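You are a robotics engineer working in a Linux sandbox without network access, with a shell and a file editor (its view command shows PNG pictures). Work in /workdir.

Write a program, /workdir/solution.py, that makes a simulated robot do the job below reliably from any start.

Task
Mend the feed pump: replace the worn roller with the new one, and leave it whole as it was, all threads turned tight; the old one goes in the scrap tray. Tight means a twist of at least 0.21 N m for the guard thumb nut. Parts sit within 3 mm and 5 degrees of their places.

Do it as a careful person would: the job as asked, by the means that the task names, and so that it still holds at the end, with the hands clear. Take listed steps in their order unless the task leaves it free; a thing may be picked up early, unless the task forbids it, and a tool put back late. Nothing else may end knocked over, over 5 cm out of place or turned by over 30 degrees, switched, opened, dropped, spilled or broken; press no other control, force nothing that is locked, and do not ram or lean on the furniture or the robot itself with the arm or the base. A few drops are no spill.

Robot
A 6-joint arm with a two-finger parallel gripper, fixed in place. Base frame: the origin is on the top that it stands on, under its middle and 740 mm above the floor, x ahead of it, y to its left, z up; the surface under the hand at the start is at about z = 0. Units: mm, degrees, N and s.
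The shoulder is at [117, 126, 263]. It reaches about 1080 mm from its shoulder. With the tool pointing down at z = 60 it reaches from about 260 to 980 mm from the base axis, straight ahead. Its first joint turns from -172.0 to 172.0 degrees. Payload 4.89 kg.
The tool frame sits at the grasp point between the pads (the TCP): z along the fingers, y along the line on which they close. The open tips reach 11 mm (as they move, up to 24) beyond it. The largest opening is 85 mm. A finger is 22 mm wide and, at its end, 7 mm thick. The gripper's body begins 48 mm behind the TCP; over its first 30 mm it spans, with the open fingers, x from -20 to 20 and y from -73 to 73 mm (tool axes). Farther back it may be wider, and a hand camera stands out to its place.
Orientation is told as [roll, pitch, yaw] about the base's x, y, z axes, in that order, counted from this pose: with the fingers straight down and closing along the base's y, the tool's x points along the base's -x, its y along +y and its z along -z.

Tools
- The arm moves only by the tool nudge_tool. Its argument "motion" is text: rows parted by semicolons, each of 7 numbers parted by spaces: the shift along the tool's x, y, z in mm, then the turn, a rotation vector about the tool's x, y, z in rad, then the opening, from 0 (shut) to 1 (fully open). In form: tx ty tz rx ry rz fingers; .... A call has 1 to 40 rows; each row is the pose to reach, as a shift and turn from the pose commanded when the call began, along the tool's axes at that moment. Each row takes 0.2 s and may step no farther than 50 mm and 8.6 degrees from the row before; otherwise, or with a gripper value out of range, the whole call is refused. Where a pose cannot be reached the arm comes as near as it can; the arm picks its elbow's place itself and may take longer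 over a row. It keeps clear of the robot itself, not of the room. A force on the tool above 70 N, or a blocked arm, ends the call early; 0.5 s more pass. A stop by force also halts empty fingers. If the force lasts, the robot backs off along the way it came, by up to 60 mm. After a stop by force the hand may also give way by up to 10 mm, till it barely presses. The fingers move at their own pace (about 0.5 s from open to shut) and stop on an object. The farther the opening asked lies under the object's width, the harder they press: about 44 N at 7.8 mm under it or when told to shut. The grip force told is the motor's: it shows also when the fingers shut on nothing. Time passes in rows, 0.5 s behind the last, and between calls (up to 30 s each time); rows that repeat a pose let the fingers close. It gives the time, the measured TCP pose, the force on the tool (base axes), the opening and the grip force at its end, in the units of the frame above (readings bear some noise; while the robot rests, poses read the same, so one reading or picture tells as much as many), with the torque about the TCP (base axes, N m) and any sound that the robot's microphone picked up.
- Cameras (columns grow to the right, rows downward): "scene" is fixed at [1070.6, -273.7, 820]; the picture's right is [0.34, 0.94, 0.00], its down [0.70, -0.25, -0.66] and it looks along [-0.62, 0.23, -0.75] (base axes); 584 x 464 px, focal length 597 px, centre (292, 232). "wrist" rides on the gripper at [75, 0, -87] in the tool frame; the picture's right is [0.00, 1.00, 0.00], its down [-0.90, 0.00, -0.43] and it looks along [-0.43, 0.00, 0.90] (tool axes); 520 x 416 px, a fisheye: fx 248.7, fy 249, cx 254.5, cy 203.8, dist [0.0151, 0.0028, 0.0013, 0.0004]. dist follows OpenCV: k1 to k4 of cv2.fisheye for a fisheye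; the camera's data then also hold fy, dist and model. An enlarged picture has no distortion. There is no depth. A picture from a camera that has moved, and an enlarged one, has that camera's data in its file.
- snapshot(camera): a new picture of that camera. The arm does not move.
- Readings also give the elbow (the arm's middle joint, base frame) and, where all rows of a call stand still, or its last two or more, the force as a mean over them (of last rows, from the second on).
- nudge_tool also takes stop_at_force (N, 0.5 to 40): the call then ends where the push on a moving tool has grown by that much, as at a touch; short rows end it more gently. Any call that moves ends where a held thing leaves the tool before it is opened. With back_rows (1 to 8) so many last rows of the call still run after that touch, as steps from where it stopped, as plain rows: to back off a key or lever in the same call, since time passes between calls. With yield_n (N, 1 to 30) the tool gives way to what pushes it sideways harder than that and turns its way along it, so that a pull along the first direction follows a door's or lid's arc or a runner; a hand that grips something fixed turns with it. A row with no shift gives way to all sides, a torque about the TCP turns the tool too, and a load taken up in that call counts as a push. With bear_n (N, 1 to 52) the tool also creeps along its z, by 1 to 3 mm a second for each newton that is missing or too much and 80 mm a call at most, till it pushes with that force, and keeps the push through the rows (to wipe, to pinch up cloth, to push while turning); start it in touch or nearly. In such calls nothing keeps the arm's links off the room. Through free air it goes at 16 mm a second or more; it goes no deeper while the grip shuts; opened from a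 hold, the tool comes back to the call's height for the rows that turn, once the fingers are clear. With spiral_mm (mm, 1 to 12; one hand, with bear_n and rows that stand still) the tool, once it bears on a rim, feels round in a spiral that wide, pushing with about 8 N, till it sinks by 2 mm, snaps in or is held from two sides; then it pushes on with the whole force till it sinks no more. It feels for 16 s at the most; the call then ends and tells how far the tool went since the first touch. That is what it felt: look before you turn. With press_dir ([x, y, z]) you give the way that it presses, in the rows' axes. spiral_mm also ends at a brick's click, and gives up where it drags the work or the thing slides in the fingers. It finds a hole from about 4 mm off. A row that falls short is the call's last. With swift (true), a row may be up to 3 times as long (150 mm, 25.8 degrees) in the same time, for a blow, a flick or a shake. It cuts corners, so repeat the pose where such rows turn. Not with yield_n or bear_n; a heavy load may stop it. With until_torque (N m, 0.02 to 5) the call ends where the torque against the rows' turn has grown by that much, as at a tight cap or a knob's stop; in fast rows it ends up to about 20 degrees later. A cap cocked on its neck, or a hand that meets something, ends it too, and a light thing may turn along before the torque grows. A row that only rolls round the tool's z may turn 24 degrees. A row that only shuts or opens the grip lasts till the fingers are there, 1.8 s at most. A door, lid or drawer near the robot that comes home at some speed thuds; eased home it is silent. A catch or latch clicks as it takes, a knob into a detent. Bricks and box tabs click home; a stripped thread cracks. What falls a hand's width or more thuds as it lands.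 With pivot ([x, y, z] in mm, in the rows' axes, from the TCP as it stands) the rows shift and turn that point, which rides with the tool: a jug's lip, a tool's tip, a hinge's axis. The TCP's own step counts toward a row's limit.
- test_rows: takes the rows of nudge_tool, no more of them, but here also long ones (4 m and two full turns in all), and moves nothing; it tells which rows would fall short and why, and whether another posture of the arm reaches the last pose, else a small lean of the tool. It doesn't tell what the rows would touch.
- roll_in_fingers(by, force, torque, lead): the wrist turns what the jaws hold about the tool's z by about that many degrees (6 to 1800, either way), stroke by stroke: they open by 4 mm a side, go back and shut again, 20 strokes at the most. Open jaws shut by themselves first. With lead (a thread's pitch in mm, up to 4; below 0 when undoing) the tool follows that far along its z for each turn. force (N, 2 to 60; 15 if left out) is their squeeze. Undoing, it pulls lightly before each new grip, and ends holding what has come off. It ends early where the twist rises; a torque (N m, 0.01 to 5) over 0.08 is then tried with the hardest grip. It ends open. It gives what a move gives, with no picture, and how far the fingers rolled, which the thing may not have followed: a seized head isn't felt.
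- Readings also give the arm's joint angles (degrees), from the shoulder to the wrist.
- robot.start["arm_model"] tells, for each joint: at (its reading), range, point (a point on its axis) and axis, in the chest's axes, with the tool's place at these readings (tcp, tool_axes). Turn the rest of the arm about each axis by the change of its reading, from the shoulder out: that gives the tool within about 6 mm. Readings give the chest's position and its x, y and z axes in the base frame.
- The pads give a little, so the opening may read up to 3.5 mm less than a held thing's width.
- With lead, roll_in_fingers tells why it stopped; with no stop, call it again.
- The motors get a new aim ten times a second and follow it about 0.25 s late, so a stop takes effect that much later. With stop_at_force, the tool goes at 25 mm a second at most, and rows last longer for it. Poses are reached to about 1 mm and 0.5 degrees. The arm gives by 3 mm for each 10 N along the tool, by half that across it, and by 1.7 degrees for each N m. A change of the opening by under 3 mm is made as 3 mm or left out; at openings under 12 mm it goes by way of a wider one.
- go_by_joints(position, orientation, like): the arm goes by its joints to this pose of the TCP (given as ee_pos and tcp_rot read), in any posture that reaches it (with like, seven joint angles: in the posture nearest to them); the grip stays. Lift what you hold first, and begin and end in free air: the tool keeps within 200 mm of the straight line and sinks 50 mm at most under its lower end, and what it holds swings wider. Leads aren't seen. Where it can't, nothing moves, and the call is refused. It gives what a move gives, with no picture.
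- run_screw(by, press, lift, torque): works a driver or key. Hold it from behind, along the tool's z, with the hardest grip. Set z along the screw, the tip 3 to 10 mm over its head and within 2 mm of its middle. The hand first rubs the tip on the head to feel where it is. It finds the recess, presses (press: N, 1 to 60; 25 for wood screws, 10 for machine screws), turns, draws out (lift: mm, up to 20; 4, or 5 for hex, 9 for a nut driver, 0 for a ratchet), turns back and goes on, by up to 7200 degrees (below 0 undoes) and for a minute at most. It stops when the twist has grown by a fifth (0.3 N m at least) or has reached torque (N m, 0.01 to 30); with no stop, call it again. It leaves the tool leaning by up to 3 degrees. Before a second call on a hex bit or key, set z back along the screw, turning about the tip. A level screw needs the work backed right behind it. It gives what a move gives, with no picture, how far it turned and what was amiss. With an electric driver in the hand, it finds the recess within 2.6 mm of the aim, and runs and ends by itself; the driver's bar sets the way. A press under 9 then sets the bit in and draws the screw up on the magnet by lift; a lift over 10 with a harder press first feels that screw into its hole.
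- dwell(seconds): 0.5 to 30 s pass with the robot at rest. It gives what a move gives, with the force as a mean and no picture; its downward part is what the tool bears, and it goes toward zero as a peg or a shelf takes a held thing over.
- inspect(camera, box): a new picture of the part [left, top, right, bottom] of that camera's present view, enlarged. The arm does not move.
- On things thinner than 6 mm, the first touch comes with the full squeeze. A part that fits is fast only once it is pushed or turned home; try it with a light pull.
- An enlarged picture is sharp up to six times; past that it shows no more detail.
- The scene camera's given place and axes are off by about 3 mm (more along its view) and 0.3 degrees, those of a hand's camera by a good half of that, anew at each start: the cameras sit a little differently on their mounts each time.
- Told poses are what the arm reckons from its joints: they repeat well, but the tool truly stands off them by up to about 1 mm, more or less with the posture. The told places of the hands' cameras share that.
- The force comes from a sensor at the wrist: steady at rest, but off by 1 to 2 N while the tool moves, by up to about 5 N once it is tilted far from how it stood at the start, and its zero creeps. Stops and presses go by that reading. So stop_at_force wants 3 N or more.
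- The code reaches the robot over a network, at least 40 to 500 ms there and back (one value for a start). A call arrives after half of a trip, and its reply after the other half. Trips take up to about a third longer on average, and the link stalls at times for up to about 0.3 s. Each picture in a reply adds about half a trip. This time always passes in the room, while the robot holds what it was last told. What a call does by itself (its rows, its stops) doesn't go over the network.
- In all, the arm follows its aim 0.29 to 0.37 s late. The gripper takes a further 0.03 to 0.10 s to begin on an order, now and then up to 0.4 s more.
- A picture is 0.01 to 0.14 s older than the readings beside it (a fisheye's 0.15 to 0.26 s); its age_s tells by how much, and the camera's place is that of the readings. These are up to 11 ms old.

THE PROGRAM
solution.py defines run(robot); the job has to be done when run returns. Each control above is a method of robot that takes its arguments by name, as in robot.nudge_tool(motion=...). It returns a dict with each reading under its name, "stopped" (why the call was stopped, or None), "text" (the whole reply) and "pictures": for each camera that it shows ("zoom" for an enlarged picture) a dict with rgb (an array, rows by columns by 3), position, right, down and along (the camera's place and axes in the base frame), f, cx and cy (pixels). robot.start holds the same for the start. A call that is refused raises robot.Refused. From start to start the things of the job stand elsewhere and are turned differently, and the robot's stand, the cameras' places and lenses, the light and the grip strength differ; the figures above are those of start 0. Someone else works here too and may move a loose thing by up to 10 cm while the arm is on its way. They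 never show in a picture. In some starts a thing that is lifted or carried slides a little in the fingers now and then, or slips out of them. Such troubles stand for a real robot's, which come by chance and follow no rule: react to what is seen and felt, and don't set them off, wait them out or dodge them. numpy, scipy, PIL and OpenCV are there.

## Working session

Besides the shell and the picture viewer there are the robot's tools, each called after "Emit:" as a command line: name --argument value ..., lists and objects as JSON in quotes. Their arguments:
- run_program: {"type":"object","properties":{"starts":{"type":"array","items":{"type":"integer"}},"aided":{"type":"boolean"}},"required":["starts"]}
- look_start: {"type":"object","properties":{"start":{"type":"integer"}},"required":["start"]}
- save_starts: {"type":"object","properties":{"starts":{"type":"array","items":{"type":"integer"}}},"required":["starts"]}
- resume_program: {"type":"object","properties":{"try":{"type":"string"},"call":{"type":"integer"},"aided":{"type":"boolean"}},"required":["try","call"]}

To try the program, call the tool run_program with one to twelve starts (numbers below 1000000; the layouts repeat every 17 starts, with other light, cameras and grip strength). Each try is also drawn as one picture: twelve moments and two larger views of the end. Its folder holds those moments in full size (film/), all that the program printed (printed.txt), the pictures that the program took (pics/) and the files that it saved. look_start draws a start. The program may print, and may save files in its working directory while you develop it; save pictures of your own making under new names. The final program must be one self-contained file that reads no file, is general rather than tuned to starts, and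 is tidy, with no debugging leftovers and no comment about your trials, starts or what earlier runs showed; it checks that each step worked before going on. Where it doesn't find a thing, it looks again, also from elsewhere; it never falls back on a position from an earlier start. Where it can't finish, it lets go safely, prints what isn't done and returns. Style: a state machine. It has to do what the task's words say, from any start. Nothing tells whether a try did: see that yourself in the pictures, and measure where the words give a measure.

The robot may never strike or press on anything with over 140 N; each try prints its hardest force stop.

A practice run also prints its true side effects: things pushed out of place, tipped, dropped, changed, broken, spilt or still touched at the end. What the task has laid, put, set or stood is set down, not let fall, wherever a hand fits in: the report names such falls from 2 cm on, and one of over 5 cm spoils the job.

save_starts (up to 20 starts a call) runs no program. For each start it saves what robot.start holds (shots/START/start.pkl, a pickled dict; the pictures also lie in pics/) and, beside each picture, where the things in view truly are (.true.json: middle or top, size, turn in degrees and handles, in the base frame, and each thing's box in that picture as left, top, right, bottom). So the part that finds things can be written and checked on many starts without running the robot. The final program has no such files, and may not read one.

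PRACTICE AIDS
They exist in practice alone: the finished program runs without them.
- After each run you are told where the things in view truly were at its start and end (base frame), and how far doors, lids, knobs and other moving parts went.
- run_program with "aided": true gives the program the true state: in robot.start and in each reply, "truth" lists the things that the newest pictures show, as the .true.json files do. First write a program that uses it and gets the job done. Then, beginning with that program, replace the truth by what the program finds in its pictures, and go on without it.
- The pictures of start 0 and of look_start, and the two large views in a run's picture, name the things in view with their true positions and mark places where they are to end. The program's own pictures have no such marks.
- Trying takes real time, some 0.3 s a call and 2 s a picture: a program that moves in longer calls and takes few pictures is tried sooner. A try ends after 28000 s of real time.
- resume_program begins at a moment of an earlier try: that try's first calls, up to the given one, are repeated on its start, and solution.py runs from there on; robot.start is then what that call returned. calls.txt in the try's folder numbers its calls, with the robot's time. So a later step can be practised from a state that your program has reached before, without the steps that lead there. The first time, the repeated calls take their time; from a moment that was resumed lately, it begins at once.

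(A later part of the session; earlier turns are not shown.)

```bash
cd /workdir; cat src/a_head.py src/b_shapes.py src/d_things.py
```

```text
"""Mend the feed pump: swap the worn roller for the new one and close the pump again.

Parts are found by fitting their outlines to the pictures. Lengths are in mm and
angles in degrees; a pose is a 4 x 4 matrix in the base frame.
"""
import copy
import math
from collections import Counter
from itertools import product

import cv2
import numpy as np
from scipy import ndimage
from scipy.spatial import ConvexHull
from scipy.spatial.transform import Rotation


class Trouble(Exception):
    """A step did not work out."""


# ---------------------------------------------------------------- poses

DOWN = np.diag([-1.0, 1.0, -1.0])
UP = np.array([0.0, 0.0, 1.0])


def turn(axis, degrees):
    return Rotation.from_euler(axis, degrees, degrees=True).as_matrix()


def pose(position=(0, 0, 0), rotation=np.eye(3)):
    m = np.eye(4)
    m[:3, :3] = rotation
    m[:3, 3] = position
    return m


def flat(x, y, z=0.0, yaw=0.0):
    """The pose of an upright thing."""
    return pose((x, y, z), turn("z", yaw))


def pointing_down(position, yaw, lean=0.0):
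    """The pose of the tool with its fingers down; a positive lean raises its camera."""
    return pose(position, turn("z", yaw) @ DOWN @ turn("y", lean))


def shifted(m, shift):
    return pose(m[:3, 3] + shift, m[:3, :3])


def spun(m, yaws):
    """A pose, turned about the vertical by each of these angles."""
    return [pose(m[:3, 3], turn("z", yaw) @ m[:3, :3]) for yaw in yaws]


def at_height(m, z):
    return shifted(m, (z - m[2, 3]) * UP)


def apply(m, points):
    """Points of a thing at a pose, or at each of several poses."""
    points = np.asarray(points, float)
    if m.ndim == 3:
        return points @ m[:, :3, :3].transpose(0, 2, 1) + m[:, None, :3, 3]
    return points @ m[:3, :3].T + m[:3, 3]


def yaw_of(m):
    return math.degrees(math.atan2(-m[0, 1], m[1, 1]))


def tilt_of(m):
    return math.degrees(math.acos(np.clip(m[2, 2], -1, 1)))


def lean_of(m):
    """How far a tool, or each of several, leans with its camera up."""
    return np.degrees(np.arctan2(m[..., 2, 0], -m[..., 2, 2]))


def bearing(vector):
    return math.degrees(math.atan2(vector[1], vector[0]))


def wrap(degrees, period=360.0):
    return (degrees + period / 2) % period - period / 2


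def apart(a, b):
    """The distance between two poses as seen from above."""
    return float(np.linalg.norm(a[:2, 3] - b[:2, 3]))


def tool_pose(reading):
    return pose(reading["ee_pos"], turn("xyz", reading["tcp_rot"]) @ DOWN)


# ---------------------------------------------------------------- shapes

# How brightness, greenness and blueness change on leaving a solid's outline (0: either way).
DARK, BLUE, WARM, WHITE, ANY = (1, 1, 1), (0, 1, -1), (0, 1, 1), (0, 1, 0), (0, 0, 0)


class Solid:
    """A convex piece of a thing. Pieces of one group have no edge between them."""

    def __init__(self, points, group, shade=None, opaque=True):
        hull = ConvexHull(points)
        self.points = np.asarray(points, float)[hull.vertices]
        self.planes = np.unique(hull.equations.round(5), axis=0)
        self.group, self.shade, self.opaque = group, shade, opaque

    def near(self, points, margin):
        """Tell which of these points lie in the solid or within a margin of it."""
        return (points @ self.planes[:, :3].T + self.planes[:, 3]).max(axis=-1) < margin

    def blocks(self, eye, points):
        """Tell which lines of sight, from the eye to these points, pass through the solid."""
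        start = self.planes[:, :3] @ eye + self.planes[:, 3]
        rate = (points - eye) @ self.planes[:, :3].T
        crossing = -start / np.where(np.abs(rate) < 1e-9, 1e-9, rate)
        enter = np.where(rate < 0, crossing, 0).max(axis=1)
        leave = np.where(rate >= 0, crossing, 1).min(axis=1)
        return enter < np.minimum(leave, 0.997)


def cylinder(radius, bottom, top, at=(0, 0), chamfer=0.0):
    angles = np.linspace(0, 2 * np.pi, 36, endpoint=False)
    rings = [(radius, bottom), (radius, top - chamfer), (radius - chamfer, top)]
    return np.array([(at[0] + r * np.cos(a), at[1] + r * np.sin(a), z) for r, z in rings for a in angles])


def block(length, width, bottom, top, at=(0, 0), rounding=0.0):
    half = np.array([length, width, top - bottom]) / 2
    ball = [np.array([math.cos(a) * math.cos(b), math.sin(a) * math.cos(b), math.sin(b)])
            for a in np.linspace(0, np.pi / 2, 4) for b in np.linspace(0, np.pi / 2, 4)]
    corner = half - rounding + rounding * np.array(ball)
    signs = [(x, y, z) for x in (-1, 1) for y in (-1, 1) for z in (-1, 1)]
    return np.vstack([corner * s for s in signs]) + (at[0], at[1], (top + bottom) / 2)


def mark(radius, z, at=(0, 0)):
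    """A circle on a flat face, such as the mouth of a bore."""
    return Solid(cylinder(radius, z - 0.02, z + 0.02, at), "mark %g" % z, ANY, opaque=False)


def polar(radius, degrees):
    return radius * math.cos(math.radians(degrees)), radius * math.sin(math.radians(degrees))


def placed(solids, m, seen=True):
    """The same solids at a pose; unless seen, they only hide what lies behind them."""
    return [Solid(apply(m, s.points), s.group, s.shade if seen else None, s.opaque) for s in solids]


PIN_ANGLES = (90, 210, 330)
PINS = [polar(21, a) for a in PIN_ANGLES]
STUDS = [(-66.0, 0.0), (66.0, 0.0)]
DECK_Z, ROLLER_Z, SPIDER_Z, PIN_TOP, GUARD_Z, NUT_Z, STUD_TOP = 56.0, 60.0, 86.0, 94.0, 112.0, 120.0, 137.0

DRIVE = (
    [Solid(block(190, 140, 3, DECK_Z, rounding=5), "body", BLUE)]
    + [Solid(block(16, 14, DECK_Z, 71.3, (x, -59), 2), "clamp", DARK) for x in (-22, 22)]
    + [Solid([(*polar(r, a + b), z) for r in (38.5, 49) for b in (0, 20) for z in (DECK_Z, 72)], "track", DARK)
       for a in range(-40, 220, 20)]
    + [Solid(cylinder(39.5, DECK_Z, 70), "track", opaque=False)]
    + [Solid(cylinder(7, DECK_Z, GUARD_Z, s), "post", ANY) for s in STUDS]
    + [Solid(cylinder(4, GUARD_Z, STUD_TOP, s, 1), "post", ANY) for s in STUDS]
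    + [Solid(cylinder(3, ROLLER_Z, PIN_TOP, p, 1), "pin") for p in PINS]
)
NUT = [Solid(cylinder(15, 4.8, 16), "nut", DARK), Solid(cylinder(9, 0, 4.8), "nut", DARK),
       mark(4.7, 16), mark(4.7, 0), mark(8.9, -0.1)]
GUARD = [Solid(block(39.8, 13.8, 8, 24.9, rounding=2.8), "handle", DARK),
         Solid(block(164, 58, 0, 8), "plate", ANY, opaque=False)]
SPIDER = (
    [Solid(cylinder(9, 0, 21.6, chamfer=1.2), "spider", WARM)]
    + [Solid(cylinder(7.75, 0, 7.1, p), "spider", WARM) for p in PINS]
    + [Solid(block(12, 7.8, 0, 7, (9, 0)) @ turn("z", a).T, "spider", WARM) for a in PIN_ANGLES]
    + [mark(4.3, z, p) for p in PINS for z in (0, 7.1)]
)
NEW_ROLLER = [Solid(cylinder(10, 0, 26), "roller", WHITE), mark(4.3, 26), mark(4.3, 0)]
WORN_ROLLER = [Solid(cylinder(10, 0, 26), "worn", ANY), mark(4.3, 26), mark(4.3, 0)]
TRAY = [Solid([(x + math.copysign(55, x), y + math.copysign(40, y), z)
               for radius, z in ((6, 0), (10, 3.8), (10, 28.5), (8.5, 30.2))
               for x, y in (polar(radius, a) for a in range(5, 360, 10))], "tray", WARM)]

TRAY_Z = 4.0
TRAY_FLOOR = block(118, 88, 0, TRAY_Z)

FULL_OPENING = 85.0


def tip_reach(opening):
    """How far the finger tips stand beyond the TCP."""
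    return math.sqrt(56.8 ** 2 - (opening / 2 - 5.4) ** 2) - 32.3


def hand_pieces(opening):
    """The corners of the hand's convex pieces, in the tool frame."""
    inner, tip = opening / 2, tip_reach(opening)
    pieces = [block(44, 80, -100, -46)]
    for side in (-1, 1):
        pad = block(22, 7.5, tip - 38, tip, (0, inner + 3.75))
        back = np.vstack([block(15, 8, tip - 38, tip - 1, (0, inner + 4)),
                          block(15, 16, tip - 38, tip - 16, (0, inner + 8))])
        knuckle = np.vstack([block(38, 22, tip - 52, tip - 36, (0, inner + 12)),
                             block(38, 26, -85, -70, (0, 17))])
        link = np.vstack([block(30, 26, tip - 50, tip - 34, (0, inner + 20)),
                          block(30, 30, -75, -45, (0, inner / 2 + 44))])
        pieces += [p * (1, side, 1) for p in (pad, back, knuckle, link)]
    return pieces


def hand_rim(opening):
    """Points around the underside of the hand and its camera, in the tool frame."""
    inner, tip = opening / 2, tip_reach(opening)
    points = [(x, side * y, z) for side in (-1, 1) for half, y, z in (
        (11, inner, tip), (11, inner + 8, tip), (11, inner + 8, tip - 18), (8, inner + 16, tip - 16),
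        (19, inner + 8, tip - 36), (19, inner + 19, tip - 36), (19, inner + 30, tip - 36),
        (20, max(inner + 32, 60), -40), (20, 73, -55)) for x in (-half, 0, half)]
    points += [(x, y, -46) for x in (-22, 22) for y in (-30, -10, 10, 30)]
    points += [(x, y, -74) for x in (55, 85, 112) for y in (-25, 0, 25)]
    points += [(*polar(radius, a), z) for radius, z in ((45, -75), (55, -120)) for a in range(0, 360, 30)]
    return np.array(points, float)


# ---------------------------------------------------------------- the things

LEANS = (-34.0, 62.0)  # how far the tool can lean near the bench: camera down, camera up


class Thing:
    """Something on the bench: its shape, how to spot it, and where it was last seen."""

    def __init__(self, name, solids, colour, area, period, floor=None):
        self.name, self.solids, self.colour, self.area = name, solids, colour, area
        self.period = period  # it looks the same when turned this far; 0 for round things
        self.floor = floor  # the corners of its hollow
        self.pose = None
        self.points = np.vstack([s.points for s in solids])
        self.points = self.points[ConvexHull(self.points).vertices]
        self.radius = float(np.hypot(self.points[:, 0], self.points[:, 1]).max())
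        self.height = float(self.points[:, 2].max())

    def move_to(self, m):
        """Take this pose or, of those that look the same, the one that is turned least from the last."""
        if self.pose is not None and self.period:
            turned = yaw_of(self.pose) - yaw_of(m)
            m = m @ flat(0, 0, 0, turned - wrap(turned, self.period))
        self.pose = m

    def shows_turns(self, m):
        """Tell whether it looks different when it is turned about the vertical."""
        return bool(self.period) or 10 < tilt_of(m) < 170

    def tint(self, colours):
        """The pixels that could show it; glare makes dark things look light."""
        return colours["dark"] | colours["white"] if self.colour in ("dark", "white") else colours[self.colour]

    def pieces(self, m=None):
        return [apply(self.pose if m is None else m, s.points) for s in self.solids]

    def lowest(self, m):
        return float(apply(m, self.points)[:, 2].min())


class Part(Thing):
    """A thing that is taken off the pump or put on it."""

    def __init__(self, name, solids, colour, area, period, *, width, grip, yaws, depth, travel, rights, lies,
                 seat=None):
        super().__init__(name, solids, colour, area, period)
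        self.width = width  # between the fingers
        self.grip = grip  # the heights between which the fingers can take it
        self.yaws = yaws  # of the tool on it
        self.grip_height = self.height - depth + tip_reach(width)  # of the TCP over its foot, in a plain hold
        self.travel = travel  # how far the pins or studs reach over its foot
        self.rights = rights  # the tilt from which it falls back on its foot
        self.lies = lies  # the other tilts at which it comes to rest
        self.middle = np.array([0, 0, sum(grip) / 2])
        self.seat = seat  # its pose in the pump's frame
        self.fitted = True
        self.lift = 0.0  # how high it sits over its seat
        self.first_hold = None  # how it was held when it was taken off
        self.opening = width + 14

    def attitudes(self, place):
        """For each way that it can lie or lean: its poses, turned all round, at a place (x, y, level)."""
        for tilt, side in sorted({*product((0, *self.lies), [0]), *product((30, 90), (0, self.period / 2))}):
            m = pose(rotation=turn("x", tilt) @ turn("z", side))
            m = shifted(m, (0, -apply(m, self.middle)[1], -self.lowest(m)))
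            yield [flat(*place, yaw) @ m for yaw in range(0, 360 if tilt % 180 else self.period or 1, 15)]

    def plain_holds(self, yaws=None):
        """Tool poses, in the part's frame, from straight above."""
        return np.array([pointing_down((0, 0, self.grip_height), yaw) for yaw in yaws or self.yaws])

    def leaning_holds(self):
        """Tool poses, in the part's frame, that lean about the line on which the fingers close, and their worth.

        A hold is worth more, the more of the part the pads cover and the more upright it can be set down.
        """
        tip, rim = tip_reach(self.width), hand_rim(self.width)
        shifts = np.array([pose((aside, 0, deep - tip)) for aside in range(-9, 10) for deep in range(-1, 10)])
        finger = np.mgrid[-11:11:5j, self.width / 2 + 2:self.width / 2 + 14:3j, tip - 30:tip:6j].reshape(3, -1).T
        axis, found = np.outer(np.linspace(*self.grip, 12), UP), []
        for lean in range(-180, 180, 4):
            holds = pointing_down(self.middle, self.yaws[0], lean) @ shifts
            x, _, z = apply(np.linalg.inv(holds), axis).T
            covered = np.clip(np.minimum(11 - np.abs(x), tip - z), 0, 5).mean(axis=0)
            worth = 6 * covered - np.abs(self.rests(holds)[0])
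            usable = (covered > 0.8) & np.isfinite(worth)
            if self.period:
                usable &= ~np.any([s.near(apply(holds, finger), 0.7) for s in self.solids], axis=(0, 2))
            for yaw in self.yaws if usable.any() else ():
                turned = flat(0, 0, 0, yaw - self.yaws[0]) @ holds
                tools = self.pose @ turned
                if LEANS[0] <= lean_of(tools[0]) <= LEANS[1] and abs(tools[0, 2, 1]) < 0.7:
                    clear = apply(tools, rim)[..., 2].min(axis=1) > self.lowest(self.pose) + 1.2
                    if (usable & clear).any():
                        k = np.where(usable & clear, worth, -np.inf).argmax()
                        found.append((turned[k], worth[k] - 30 * abs(tools[0, 2, 1])))
        return np.array([hold for hold, _ in found]).reshape(-1, 4, 4), np.array([worth for _, worth in found])

    def rests(self, holds, slack=0.0):
        """How to set the part down from each of these holds, as near upright as can be.

        Gives its tilts (infinite where there is no way) and the tool's poses with the part at the origin.
        """
        best, places, rim = np.full(len(holds), np.inf), holds.copy(), hand_rim(self.width)
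        tilts = [*range(-self.rights, self.rights + 1, 5), *self.lies, *(-tilt for tilt in self.lies)]
        for tilt in sorted(tilts, key=abs, reverse=True):
            tilted = pose(rotation=turn("y", tilt) @ turn("z", -yaw_of(holds[0])))
            tools = shifted(tilted, -self.lowest(tilted) * UP) @ holds
            if LEANS[0] - slack <= lean_of(tools[0]) <= LEANS[1] + slack:
                lack = 1.5 - apply(tools, rim)[..., 2].min(axis=1)
                tools[:, 2, 3] += np.maximum(lack, 0)
                best[lack <= slack], places[lack <= slack] = tilt, tools[lack <= slack]
        return best, places

    def underside(self, m):
        """Points along the rim of its footprint and across it, just over the bench."""
        points = apply(m, self.points)[:, :2]
        rim = points[ConvexHull(points).vertices]
        rim = np.vstack([rim, rim[:1]])
        way = np.concatenate([[0], np.cumsum(np.linalg.norm(np.diff(rim, axis=0), axis=1))])
        marks = np.linspace(0, way[-1], max(12, int(way[-1] / 12)), endpoint=False)
        rim = np.column_stack([np.interp(marks, way, rim[:, 0]), np.interp(marks, way, rim[:, 1]), 0 * marks + 2])
        return np.vstack([rim, (rim[::3] + rim.mean(axis=0)) / 2])


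def make_parts():
    any_way = tuple(range(0, 360, 15))
    nuts = [Part("thumb nut %d" % (k + 1), NUT, "dark", (300, 1500), 0, width=29, grip=(5, 16), yaws=any_way,
                 depth=13, travel=STUD_TOP - NUT_Z, rights=20, lies=(90, 180), seat=flat(*stud, NUT_Z))
            for k, stud in enumerate(STUDS)]
    guard = Part("guard", GUARD, "dark", (250, 1500), 180, width=14, grip=(8, 25), yaws=(0, 180),
                 depth=14, travel=STUD_TOP - GUARD_Z, rights=40, lies=(), seat=flat(0, 0, GUARD_Z))
    spider = Part("spider", SPIDER, "red", (450, 2200), 120, width=18, grip=(7, 22), yaws=(-90, 30, 150),
                  depth=11.5, travel=PIN_TOP - SPIDER_Z, rights=45, lies=(124, 155, 180), seat=flat(0, 0, SPIDER_Z))
    worn, new = (Part(name, solids, colour, (120, 1100), 0, width=20, grip=(0, 26), yaws=any_way,
                      depth=12, travel=PIN_TOP - ROLLER_Z, rights=10, lies=(90,))
                 for name, solids, colour in (("worn roller", WORN_ROLLER, "brown"),
                                              ("new roller", NEW_ROLLER, "white")))
    new.fitted = False
    return nuts, guard, spider, worn, new


# ---------------------------------------------------------------- the bench

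class Bench:
    """A map of the bench from above: where the mat is bare, and how high things stand."""

    CELL = 3.0
    CORNER = np.array([-150.0, -1050.0])
    SHAPE = (700, 420)
    TALL = 275.0

    def __init__(self):
        rows, columns = np.indices(self.SHAPE)
        self.places = self.CORNER + self.CELL * np.stack([columns, rows], axis=2)
        self.bare = np.zeros(self.SHAPE, bool)
        self.taken = np.zeros(self.SHAPE, bool)
        self.certain = np.zeros(self.SHAPE, bool)  # taken as seen from all sides, so not by glare

    @classmethod
    def cells(cls, points):
        cells = np.rint((np.asarray(points)[..., :2] - cls.CORNER) / cls.CELL).astype(int)
        return np.clip(cells[..., 1], 0, cls.SHAPE[0] - 1), np.clip(cells[..., 0], 0, cls.SHAPE[1] - 1)

    @classmethod
    def distance(cls, mask):
        """How far each place is from a region; negative inside it."""
        outside, inside = (cv2.distanceTransform(m.astype(np.uint8), cv2.DIST_L2, 5) for m in (~mask, mask))
        return (np.minimum(outside, 999) - np.minimum(inside, 999)) * cls.CELL

    def pixels(self, view, z):
        return view.project(np.dstack([self.places, np.full(self.SHAPE, z)]))

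    def footprint(self, points):
        corners = cv2.convexHull(np.column_stack(self.cells(points)[::-1]).astype(np.int32))
        return cv2.fillConvexPoly(np.zeros(self.SHAPE, np.uint8), corners, 1).astype(bool)

    @staticmethod
    def covered(view, things):
        pieces = [piece for thing in things for piece in thing.pieces()]
        return grown(view.cover(pieces), 2 if view.on_hand else 5)

    def observe(self, views, things, around=None):
        """Enter what these views show, over all the bench or only around one place."""
        bare, other = np.zeros(self.SHAPE, bool), np.zeros(self.SHAPE, bool)
        for view in views:
            mat, pixels = view.colours()["mat"], self.pixels(view, 0)
            bare |= view.read(mat, pixels)
            other |= view.read(view.clear & ~mat & ~self.covered(view, things), pixels)
        if around is None:
            self.bare, self.taken, self.certain = bare, other & ~bare, other & ~bare
        else:
            seen = (bare | other) & (np.linalg.norm(self.places - around[:2], axis=2) < 110)
            self.bare[seen], self.taken[seen] = bare[seen], ~bare[seen]

    def top(self):
        """The bench top: the hull of the mat that was seen."""
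        pieces, count = ndimage.label(ndimage.binary_opening(self.bare, iterations=3))
        if not count:
            raise Trouble("the bench is not in view")
        sizes = np.bincount(pieces.ravel())[1:]
        return self.footprint(self.places[np.isin(pieces, 1 + np.flatnonzero(sizes > 0.2 * sizes.max()))])

    def viewpoint(self, place, foot):
        """The nearest place (x, y) that keeps the hand away from the arm's foot and from a wall at the edge."""
        if not self.bare.any():
            return place[:2]
        room = np.minimum(self.distance(~self.top()), np.linalg.norm(self.places - foot, axis=2) - 210)
        places = self.places[room >= min(room.max(), 150)]
        return places[np.linalg.norm(places - place[:2], axis=1).argmin()]

    def blobs(self, view, thing, known, z):
        """Places (x, y, yaw) that show a patch of a thing's colour and size, with mat around it."""
        colours, pixels = view.colours(), self.pixels(view, z)
        hidden = self.covered(view, known) | ~view.clear
        patch = view.read(colours[thing.colour] & ~hidden, pixels)
        mat, hidden = view.read(colours["mat"], pixels), view.read(hidden, pixels, outside=True)
        shades = view.read(view.channels, pixels)
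        labels, _ = ndimage.label(ndimage.binary_closing(patch, iterations=1 + int(thing.radius > 100)))
        found = []
        for k, box in enumerate(ndimage.find_objects(labels), 1):
            box = tuple(slice(max(s.start - 8, 0), s.stop + 8) for s in box)
            blob = labels[box] == k
            if not thing.area[0] <= blob.sum() * self.CELL ** 2 <= thing.area[1]:
                continue
            filled = ndimage.binary_fill_holes(blob)
            ring = grown(filled, 7) & ~grown(filled, 2) & ~hidden[box]
            share = mat[box][ring].sum() / (ring.sum() + 1)
            if ring.any() and (share > 0.35 or thing.name == "guard"):
                inside, outside = np.median(shades[box][blob], axis=0), np.median(shades[box][ring], axis=0)
                contrast = np.linalg.norm(inside - outside) / (inside[0] + outside[0] + 25)
                (x, y), _, yaw = cv2.minAreaRect(self.places[box][blob].astype(np.float32))
                found.append(((share + 0.3) * contrast * ring.sum() / (grown(filled, 7) & ~grown(filled, 2)).sum(),
                              (x, y, yaw)))
        return [place for _, place in sorted(found, reverse=True)]

    def specks(self, view, part, known):
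        """Places (x, y) that differ from what is around them as a part would; this holds in glare, too."""
        pixels, disc = self.pixels(view, part.height * 0.7), cv2.getStructuringElement(cv2.MORPH_ELLIPSE, (15, 15))
        shades = view.read(view.channels, pixels)
        signal = shades @ np.float32({"white": (1, 0, 0), "dark": (-1, 0, 0)}.get(part.colour, (0, -0.5, -0.5)))
        shown = view.read(view.clear & ~self.covered(view, known), pixels)
        score = cv2.morphologyEx(signal, cv2.MORPH_TOPHAT, disc) / (cv2.blur(shades[..., 0], (15, 15)) + 25)
        around = cv2.blur(view.read(view.colours()["greenish"], pixels).astype(np.float32), (21, 21))
        score = cv2.GaussianBlur(score * shown, (0, 0), 2)
        peaks = (score == cv2.dilate(score, disc)) & (score > 0.08) & (around > 0.3)
        peaks &= self.top() & (self.heights([], wary=False) == 0)
        return list(self.places[peaks][np.argsort(-(score * around)[peaks])])

    def heights(self, things, wary=True):
        """How high things stand on the bench. What is unknown counts as tall if big, else as low, if wary."""
        strange = ndimage.binary_opening(self.taken & ndimage.binary_erosion(self.top(), iterations=4))
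        labels, _ = ndimage.label(strange)
        big = np.isin(labels, labels[self.distance(strange & self.certain) < -22])
        heights = np.where(big, self.TALL, 30.0 * wary) * strange
        heights[np.linalg.norm(self.places, axis=2) < 180] = 100
        for thing in things:
            for piece in thing.pieces():
                heights = np.maximum(heights, self.footprint(piece) * piece[:, 2].max())
            if thing.floor is not None:
                heights[self.footprint(apply(thing.pose, thing.floor))] = thing.floor[:, 2].max()
        return heights

    def from_tall(self, points):
        """How far these points are from anything tall, as seen from above."""
        return self.distance(self.heights([]) >= self.TALL)[self.cells(points)]


class Room:
    """How far each place is from anything that stands higher than some level."""

    def __init__(self, heights):
        heights = np.rint(heights)
        self.levels = np.unique(heights)
        self.maps = np.array([Bench.distance(heights > z) for z in self.levels])

    def beside(self, points):
        """The least room beside a body's points (... x n x 3); negative where it would not fit."""
        level = np.searchsorted(self.levels, points[..., 2] - 1, side="right") - 1
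        return np.where(level < 0, -99, self.maps[(level, *Bench.cells(points))]).min(axis=-1)
```

```bash
cd /workdir; grep -n "not where" runs/027_start2055/log.txt | head -5; sed -n 1,60p dev/debug.py; grep -n "measure\|refine\|fit" runs/027_start2055/log.txt | sed -n 1,60p | cut -c1-200
```

```text
208:>> the thumb nut 1 is not where it was
276:>> the thumb nut 1 is not where it was
344:>> the thumb nut 1 is not where it was
412:>> the thumb nut 1 is not where it was
480:>> the thumb nut 1 is not where it was


# ======== dev instrumentation
import time as _time, os as _os, pickle as _pickle, sys as _sys
_N = [0]
_LOG = open('log.txt', 'w')
_say = print
def _log(*a):
    _say(*a, file=_LOG, flush=True)
def print(*a):
    if isinstance(a[0], Exception) and not isinstance(a[0], Trouble):
        import traceback; _log(traceback.format_exc())
    _log('>>', *a); _say('c%d' % _T.get('calls', 0), *a)
np.set_printoptions(suppress=True)
_T = {}
_plain_run = run
def _draw(v, solids, m, name):
    im = v.rgb.astype(np.uint8).copy()
    im[~v.clear] = im[~v.clear] * 0.8 + np.array([30, 0, 30])
    o = Outline(v, solids, m)
    if len(o.points):
        off, st = o.nearest_edges(3)
        for p, d, s in zip(o.pixels, off, st):
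            cv2.circle(im, tuple(np.rint(p).astype(int).tolist()), 1, (0, 255, 0) if abs(d) < 1.2 and s > .025 else (255, 0, 0), -1)
    cv2.imwrite(name, im[..., ::-1], [cv2.IMWRITE_JPEG_QUALITY, 80])
_fit_init = Fit.__init__
def _fit(self, views, solids, m, *a, **k):
    _fit_init(self, views, solids, m, *a, **k)
    _N[0] += 1
    _log('      fit#%d %s pic%d match %.2f seen %.2f p %s yaw %.1f tilt %.1f moved %s' % (_N[0], solids[0].group, getattr(views[0], 'n', -1), self.match, self.seen, self.pose[:3, 3].round(1), yaw_of(self.pose), tilt_of(self.pose), (self.pose - m)[:3, 3].round(1)), ('mount %s %s' % (self.mount[:3].round(2), np.degrees(self.mount[3:]).round(2))) if k.get('mount') is not None else '')
    if _T.get('draw', True) and self.match > 0.3:
        _draw(views[0], solids, self.pose, 'fit_%03d.jpg' % _N[0])
Fit.__init__ = _fit
_view_init = View.__init__
def _view(self, picture, reading, on_hand=None, mount=np.zeros(6)):
    _view_init(self, picture, reading, on_hand, mount)
    self.n = _T.get('calls', 0)
    _T.setdefault('views', {})[self.n] = ({k: v for k, v in picture.items() if k != 'rgb'}, {k: reading[k] for k in ('ee_pos', 'tcp_rot', 'gripper_width')}, on_hand, mount, _T.get('truth'), _T.get('state'), None if _T.get('job') is None else _T['job'].in_hand)
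View.__init__ = _view
class _Spy:
    def __init__(s, robot):
        s._r = robot; s.start = robot.start; s.Refused = robot.Refused
    def __getattr__(s, name):
        f = getattr(s._r, name)
        def call(**k):
            r = f(**k)
            _T['calls'] = _T.get('calls', 0) + 1
            if r.get('truth'): _T['truth'] = r['truth']
            if name not in ('snapshot', 'inspect', 'test_rows'):
                extra = [l for l in r['text'].split('\n') if l.split(':')[0] not in ('clock', 'ee_pos', 'tcp_rot', 'contact_force', 'ft_torque', 'gripper_width', 'grip_force', 'joint angles', 'elbow', 'chest position', 'chest axes', 'mean force', "joints allow a turn about the tool's z of")]
                _log('    c%d t%.0f n%d %s p%s r%s F%s Tz %.2f w%.1f j6 %.0f %s' % (_T['calls'], r['clock'], k.get('motion', '').count(';') + 1, {a: b for a, b in k.items() if a != 'motion'} or '', r['ee_pos'], r['tcp_rot'], r['contact_force'], r['ft_torque'][2], r['gripper_width'], r['joint angles'][-1], ' | '.join(extra).replace("the commanded pose now lies on the row's line, as far along as the tool got", 'LINE').replace('the force on the tool changed by as much as was asked', 'FORCE')))
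            elif r.get('truth'):
                now = sorted((t['name'][-9:], t['centre'], t['yaw'], t['tilt']) for t in r['truth'] if 'centre' in t)
                seen = _T.setdefault('seen', set())
                new = [t for t in now if str(t) not in seen]
                seen.update(str(t) for t in now)
                if new: _log('      truth', ' '.join('%s%s/%d/%d' % (n, [int(v) for v in c], y, t) for n, c, y, t in new))
            return r
        return call
def _trace(name):
4:      fit#1 body pic4 match 0.14 seen 1.00 p [ 522.4 -208.    -0.1] yaw 75.8 tilt 0.0 moved [ 0.2  0.6 -0.1] 
5:      fit#2 body pic4 match 0.75 seen 1.00 p [ 545.8 -216.     0.6] yaw 165.7 tilt 0.0 moved [0.2 0.3 0.6] 
6:      fit#3 body pic4 match 0.17 seen 1.00 p [ 518.4 -234.7    1.7] yaw -104.2 tilt 0.0 moved [0.  1.2 1.7] 
7:      fit#4 body pic4 match 0.88 seen 1.00 p [ 545.7 -216.     0.8] yaw -14.3 tilt 0.0 moved [0.1 0.4 0.8] 
8:      fit#5 tray pic5 match 1.00 seen 1.00 p [ 794.5 -255.1    2.7] yaw 4.4 tilt 0.0 moved [-1.8  0.7  2.7] 
9:      fit#6 tray pic5 match 0.38 seen 1.00 p [ 783.8 -242.7   -1.6] yaw 94.3 tilt 0.0 moved [ 0.9  1.  -1.6] 
10:      fit#7 roller pic6 match 0.40 seen 0.86 p [1066.2  246.2   -0.1] yaw -0.0 tilt 0.0 moved [-0.  -0.3 -0.1] 
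11:      fit#8 roller pic7 match 0.09 seen 1.00 p [ 466.6 -292.6    0. ] yaw -0.0 tilt 0.0 moved [ 0.2 -0.3  0. ] 
12:      fit#9 roller pic8 match 0.14 seen 1.00 p [ 427.9 -261.7    0. ] yaw -0.0 tilt 0.0 moved [-0.1 -0.   0. ] 
14:      fit#10 roller pic12 match 0.87 seen 1.00 p [ 338.4 -362.3    1. ] yaw -0.0 tilt 0.0 moved [-0.5  0.2  1. ] 
21:      fit#11 body pic17 match 0.91 seen 0.99 p [ 544. -217.    0.] yaw -14.2 tilt 0.0 moved [-1.1 -1.   0. ] mount [-0.49 -0.46  0.02] [ 0.11 -0.18 -0.05]
22:      fit#12 body pic17 match 0.91 seen 0.99 p [ 544. -217.    0.] yaw -14.2 tilt 0.0 moved [-0. -0.  0.] 
23:      fit#13 body pic17 match 0.80 seen 0.99 p [ 544. -217.    0.] yaw 165.8 tilt 0.0 moved [-0.  0.  0.] 
24:      fit#14 body pic17 match 0.95 seen 1.00 p [ 543.9 -217.     0. ] yaw -14.2 tilt 0.0 moved [-0.1  0.1  0. ] 
25:      fit#15 body pic19 match 0.85 seen 0.96 p [ 544.  -217.2    0. ] yaw -14.2 tilt 0.0 moved [ 0.  -0.2  0. ] 
26:      fit#16 body pic21 match 0.94 seen 1.00 p [ 544.1 -217.     0. ] yaw -14.2 tilt 0.0 moved [0.1 0.  0. ] 
29:      fit#17 roller pic25 match 0.24 seen 1.00 p [1013.7  197.9   10. ] yaw -146.4 tilt 90.0 moved [-0.1  0.3  0. ] 
30:      fit#18 roller pic25 match 0.26 seen 1.00 p [1013.7  197.9   10. ] yaw -146.4 tilt 90.0 moved [-0.  0.  0.] 
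31:      fit#19 roller pic25 match 0.44 seen 0.94 p [1002.4  204.8    5. ] yaw 175.9 tilt 30.0 moved [-0.8 -0.9  0. ] 
32:      fit#20 roller pic25 match 0.46 seen 0.89 p [1002.3  204.8    5. ] yaw 175.9 tilt 30.0 moved [-0. -0.  0.] 
33:      fit#21 roller pic25 match 0.21 seen 1.00 p [1001.3  207.4    0. ] yaw 0.1 tilt 0.0 moved [-0.2 -0.7  0. ] 
34:      fit#22 roller pic25 match 0.22 seen 1.00 p [1001.3  207.3    0. ] yaw 0.1 tilt 0.0 moved [ 0.  -0.1  0. ] 
35:      fit#23 roller pic26 match 0.28 seen 1.00 p [664.3  33.8   5. ] yaw 51.4 tilt 30.0 moved [-0.1  0.2  0. ] 
36:      fit#24 roller pic26 match 0.28 seen 1.00 p [664.3  33.8   5. ] yaw 51.4 tilt 30.0 moved [0.  0.1 0. ] 
37:      fit#25 roller pic26 match 0.26 seen 1.00 p [687.3  33.9  10. ] yaw -160.3 tilt 90.0 moved [-1.4 -0.4  0. ] 
38:      fit#26 roller pic26 match 0.26 seen 1.00 p [687.3  33.9  10. ] yaw -160.3 tilt 90.0 moved [-0.  0.  0.] 
39:      fit#27 roller pic26 match 0.22 seen 1.00 p [677.2  37.4   0. ] yaw -0.1 tilt 0.0 moved [-1.4 -1.2  0. ] 
40:      fit#28 roller pic26 match 0.22 seen 1.00 p [677.2  37.4   0. ] yaw -0.1 tilt 0.0 moved [-0. -0.  0.] 
41:      fit#29 roller pic27 match 0.50 seen 1.00 p [ 341.1 -375.4    5. ] yaw -157.6 tilt 30.0 moved [-0.3 -0.1 -0. ] 
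42:      fit#30 roller pic27 match 0.50 seen 1.00 p [ 341.1 -375.4    5. ] yaw -157.6 tilt 30.0 moved [0. 0. 0.] 
43:      fit#31 roller pic27 match 0.72 seen 1.00 p [ 336.4 -363.9    0. ] yaw -1.2 tilt 0.0 moved [0.  0.4 0. ] 
44:      fit#32 roller pic27 match 0.72 seen 1.00 p [ 336.4 -363.9    0. ] yaw -1.2 tilt 0.0 moved [-0.  0.  0.] 
45:      fit#33 roller pic27 match 0.20 seen 1.00 p [ 346.1 -363.8   10. ] yaw -55.7 tilt 90.0 moved [ 0.6 -0.5  0. ] 
46:      fit#34 roller pic27 match 0.21 seen 1.00 p [ 346.  -363.8   10. ] yaw -55.7 tilt 90.0 moved [-0.1 -0.   0. ] 
47:      fit#35 roller pic28 match 0.51 seen 1.00 p [784.9  70.1   5. ] yaw -37.8 tilt 30.0 moved [-0.1  0.4  0. ] 
48:      fit#36 roller pic28 match 0.50 seen 1.00 p [784.9  70.1   5. ] yaw -37.8 tilt 30.0 moved [-0.  0.  0.] 
49:      fit#37 roller pic28 match 0.41 seen 1.00 p [787.7  84.6  10. ] yaw 25.5 tilt 90.0 moved [-0.6 -0.7  0. ] 
50:      fit#38 roller pic28 match 0.41 seen 1.00 p [787.7  84.6  10. ] yaw 25.5 tilt 90.0 moved [ 0. -0.  0.] 
51:      fit#39 roller pic28 match 0.44 seen 1.00 p [783.7  65.6   0. ] yaw -0.2 tilt 0.0 moved [-0.6  0.3  0. ] 
52:      fit#40 roller pic28 match 0.44 seen 1.00 p [783.7  65.6   0. ] yaw -0.2 tilt 0.0 moved [-0.  0.  0.] 
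56:      fit#41 roller pic30 match 0.71 seen 1.00 p [ 336.5 -363.2    0. ] yaw 0.1 tilt 0.0 moved [-0.  0.  0.] 
57:      fit#42 roller pic30 match 0.90 seen 1.00 p [ 336.6 -363.6    0. ] yaw 0.1 tilt 0.0 moved [ 0.  -0.5  0. ] 
58:      fit#43 roller pic32 match 0.80 seen 1.00 p [ 336.5 -363.2    0. ] yaw 0.1 tilt 0.0 moved [-0.  -0.1  0. ] 
59:      fit#44 roller pic34 match 0.91 seen 1.00 p [ 336.5 -363.     0. ] yaw 0.1 tilt 0.0 moved [0.  0.2 0. ] 
60:      fit#45 roller pic30 match 0.76 seen 1.00 p [ 336.7 -363.1    0.7] yaw 2.4 tilt 0.0 moved [0.1 0.1 0.7] 
61:      fit#46 roller pic30 match 0.89 seen 1.00 p [ 336.5 -363.5    0.7] yaw 2.4 tilt 0.0 moved [-0.2 -0.4  0. ] 
62:      fit#47 roller pic32 match 0.81 seen 1.00 p [ 336.7 -363.1    0.7] yaw 2.4 tilt 0.0 moved [0. 0. 0.] 
63:      fit#48 roller pic34 match 0.91 seen 1.00 p [ 336.7 -363.1    0.7] yaw 2.4 tilt 0.0 moved [0. 0. 0.] 
64:      fit#49 roller pic30 match 0.26 seen 1.00 p [ 329.9 -373.5    5. ] yaw 147.5 tilt 30.0 moved [-0.6  0.3  0. ] 
65:      fit#50 roller pic30 match 0.29 seen 1.00 p [ 330.  -373.3    5. ] yaw 147.5 tilt 30.0 moved [0.1 0.2 0. ] 
66:      fit#51 roller pic32 match 0.42 seen 1.00 p [ 329.9 -373.6    5. ] yaw 147.5 tilt 30.0 moved [ 0. -0.  0.] 
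67:      fit#52 roller pic34 match 0.12 seen 1.00 p [ 329.9 -373.6    5. ] yaw 147.5 tilt 30.0 moved [ 0. -0.  0.] 
68:      fit#53 roller pic30 match 0.44 seen 1.00 p [ 331.8 -367.5    1.9] yaw 149.4 tilt 15.5 moved [ 1.3  6.3 -3.1] 
69:      fit#54 roller pic30 match 0.42 seen 1.00 p [ 331.7 -367.7    1.9] yaw 149.4 tilt 15.5 moved [-0.1 -0.2  0. ] 
70:      fit#55 roller pic32 match 0.67 seen 1.00 p [ 331.8 -367.5    1.9] yaw 149.4 tilt 15.5 moved [0. 0. 0.] 
71:      fit#56 roller pic34 match 0.35 seen 1.00 p [ 331.9 -367.3    1.9] yaw 149.4 tilt 15.5 moved [0.1 0.3 0. ] 
72:      fit#57 roller pic30 match 0.13 seen 1.00 p [ 321.2 -363.9   10. ] yaw 82.0 tilt 90.0 moved [-0.1 -0.4  0. ] 
73:      fit#58 roller pic30 match 0.18 seen 1.00 p [ 321.5 -363.9   10. ] yaw 82.0 tilt 90.0 moved [0.2 0.  0. ] 
74:      fit#59 roller pic32 match 0.15 seen 1.00 p [ 321.2 -363.9   10. ] yaw 82.0 tilt 90.0 moved [-0.  0.  0.] 
75:      fit#60 roller pic34 match 0.08 seen 1.00 p [ 321.2 -363.6   10. ] yaw 82.0 tilt 90.0 moved [-0.   0.3  0. ] 
```

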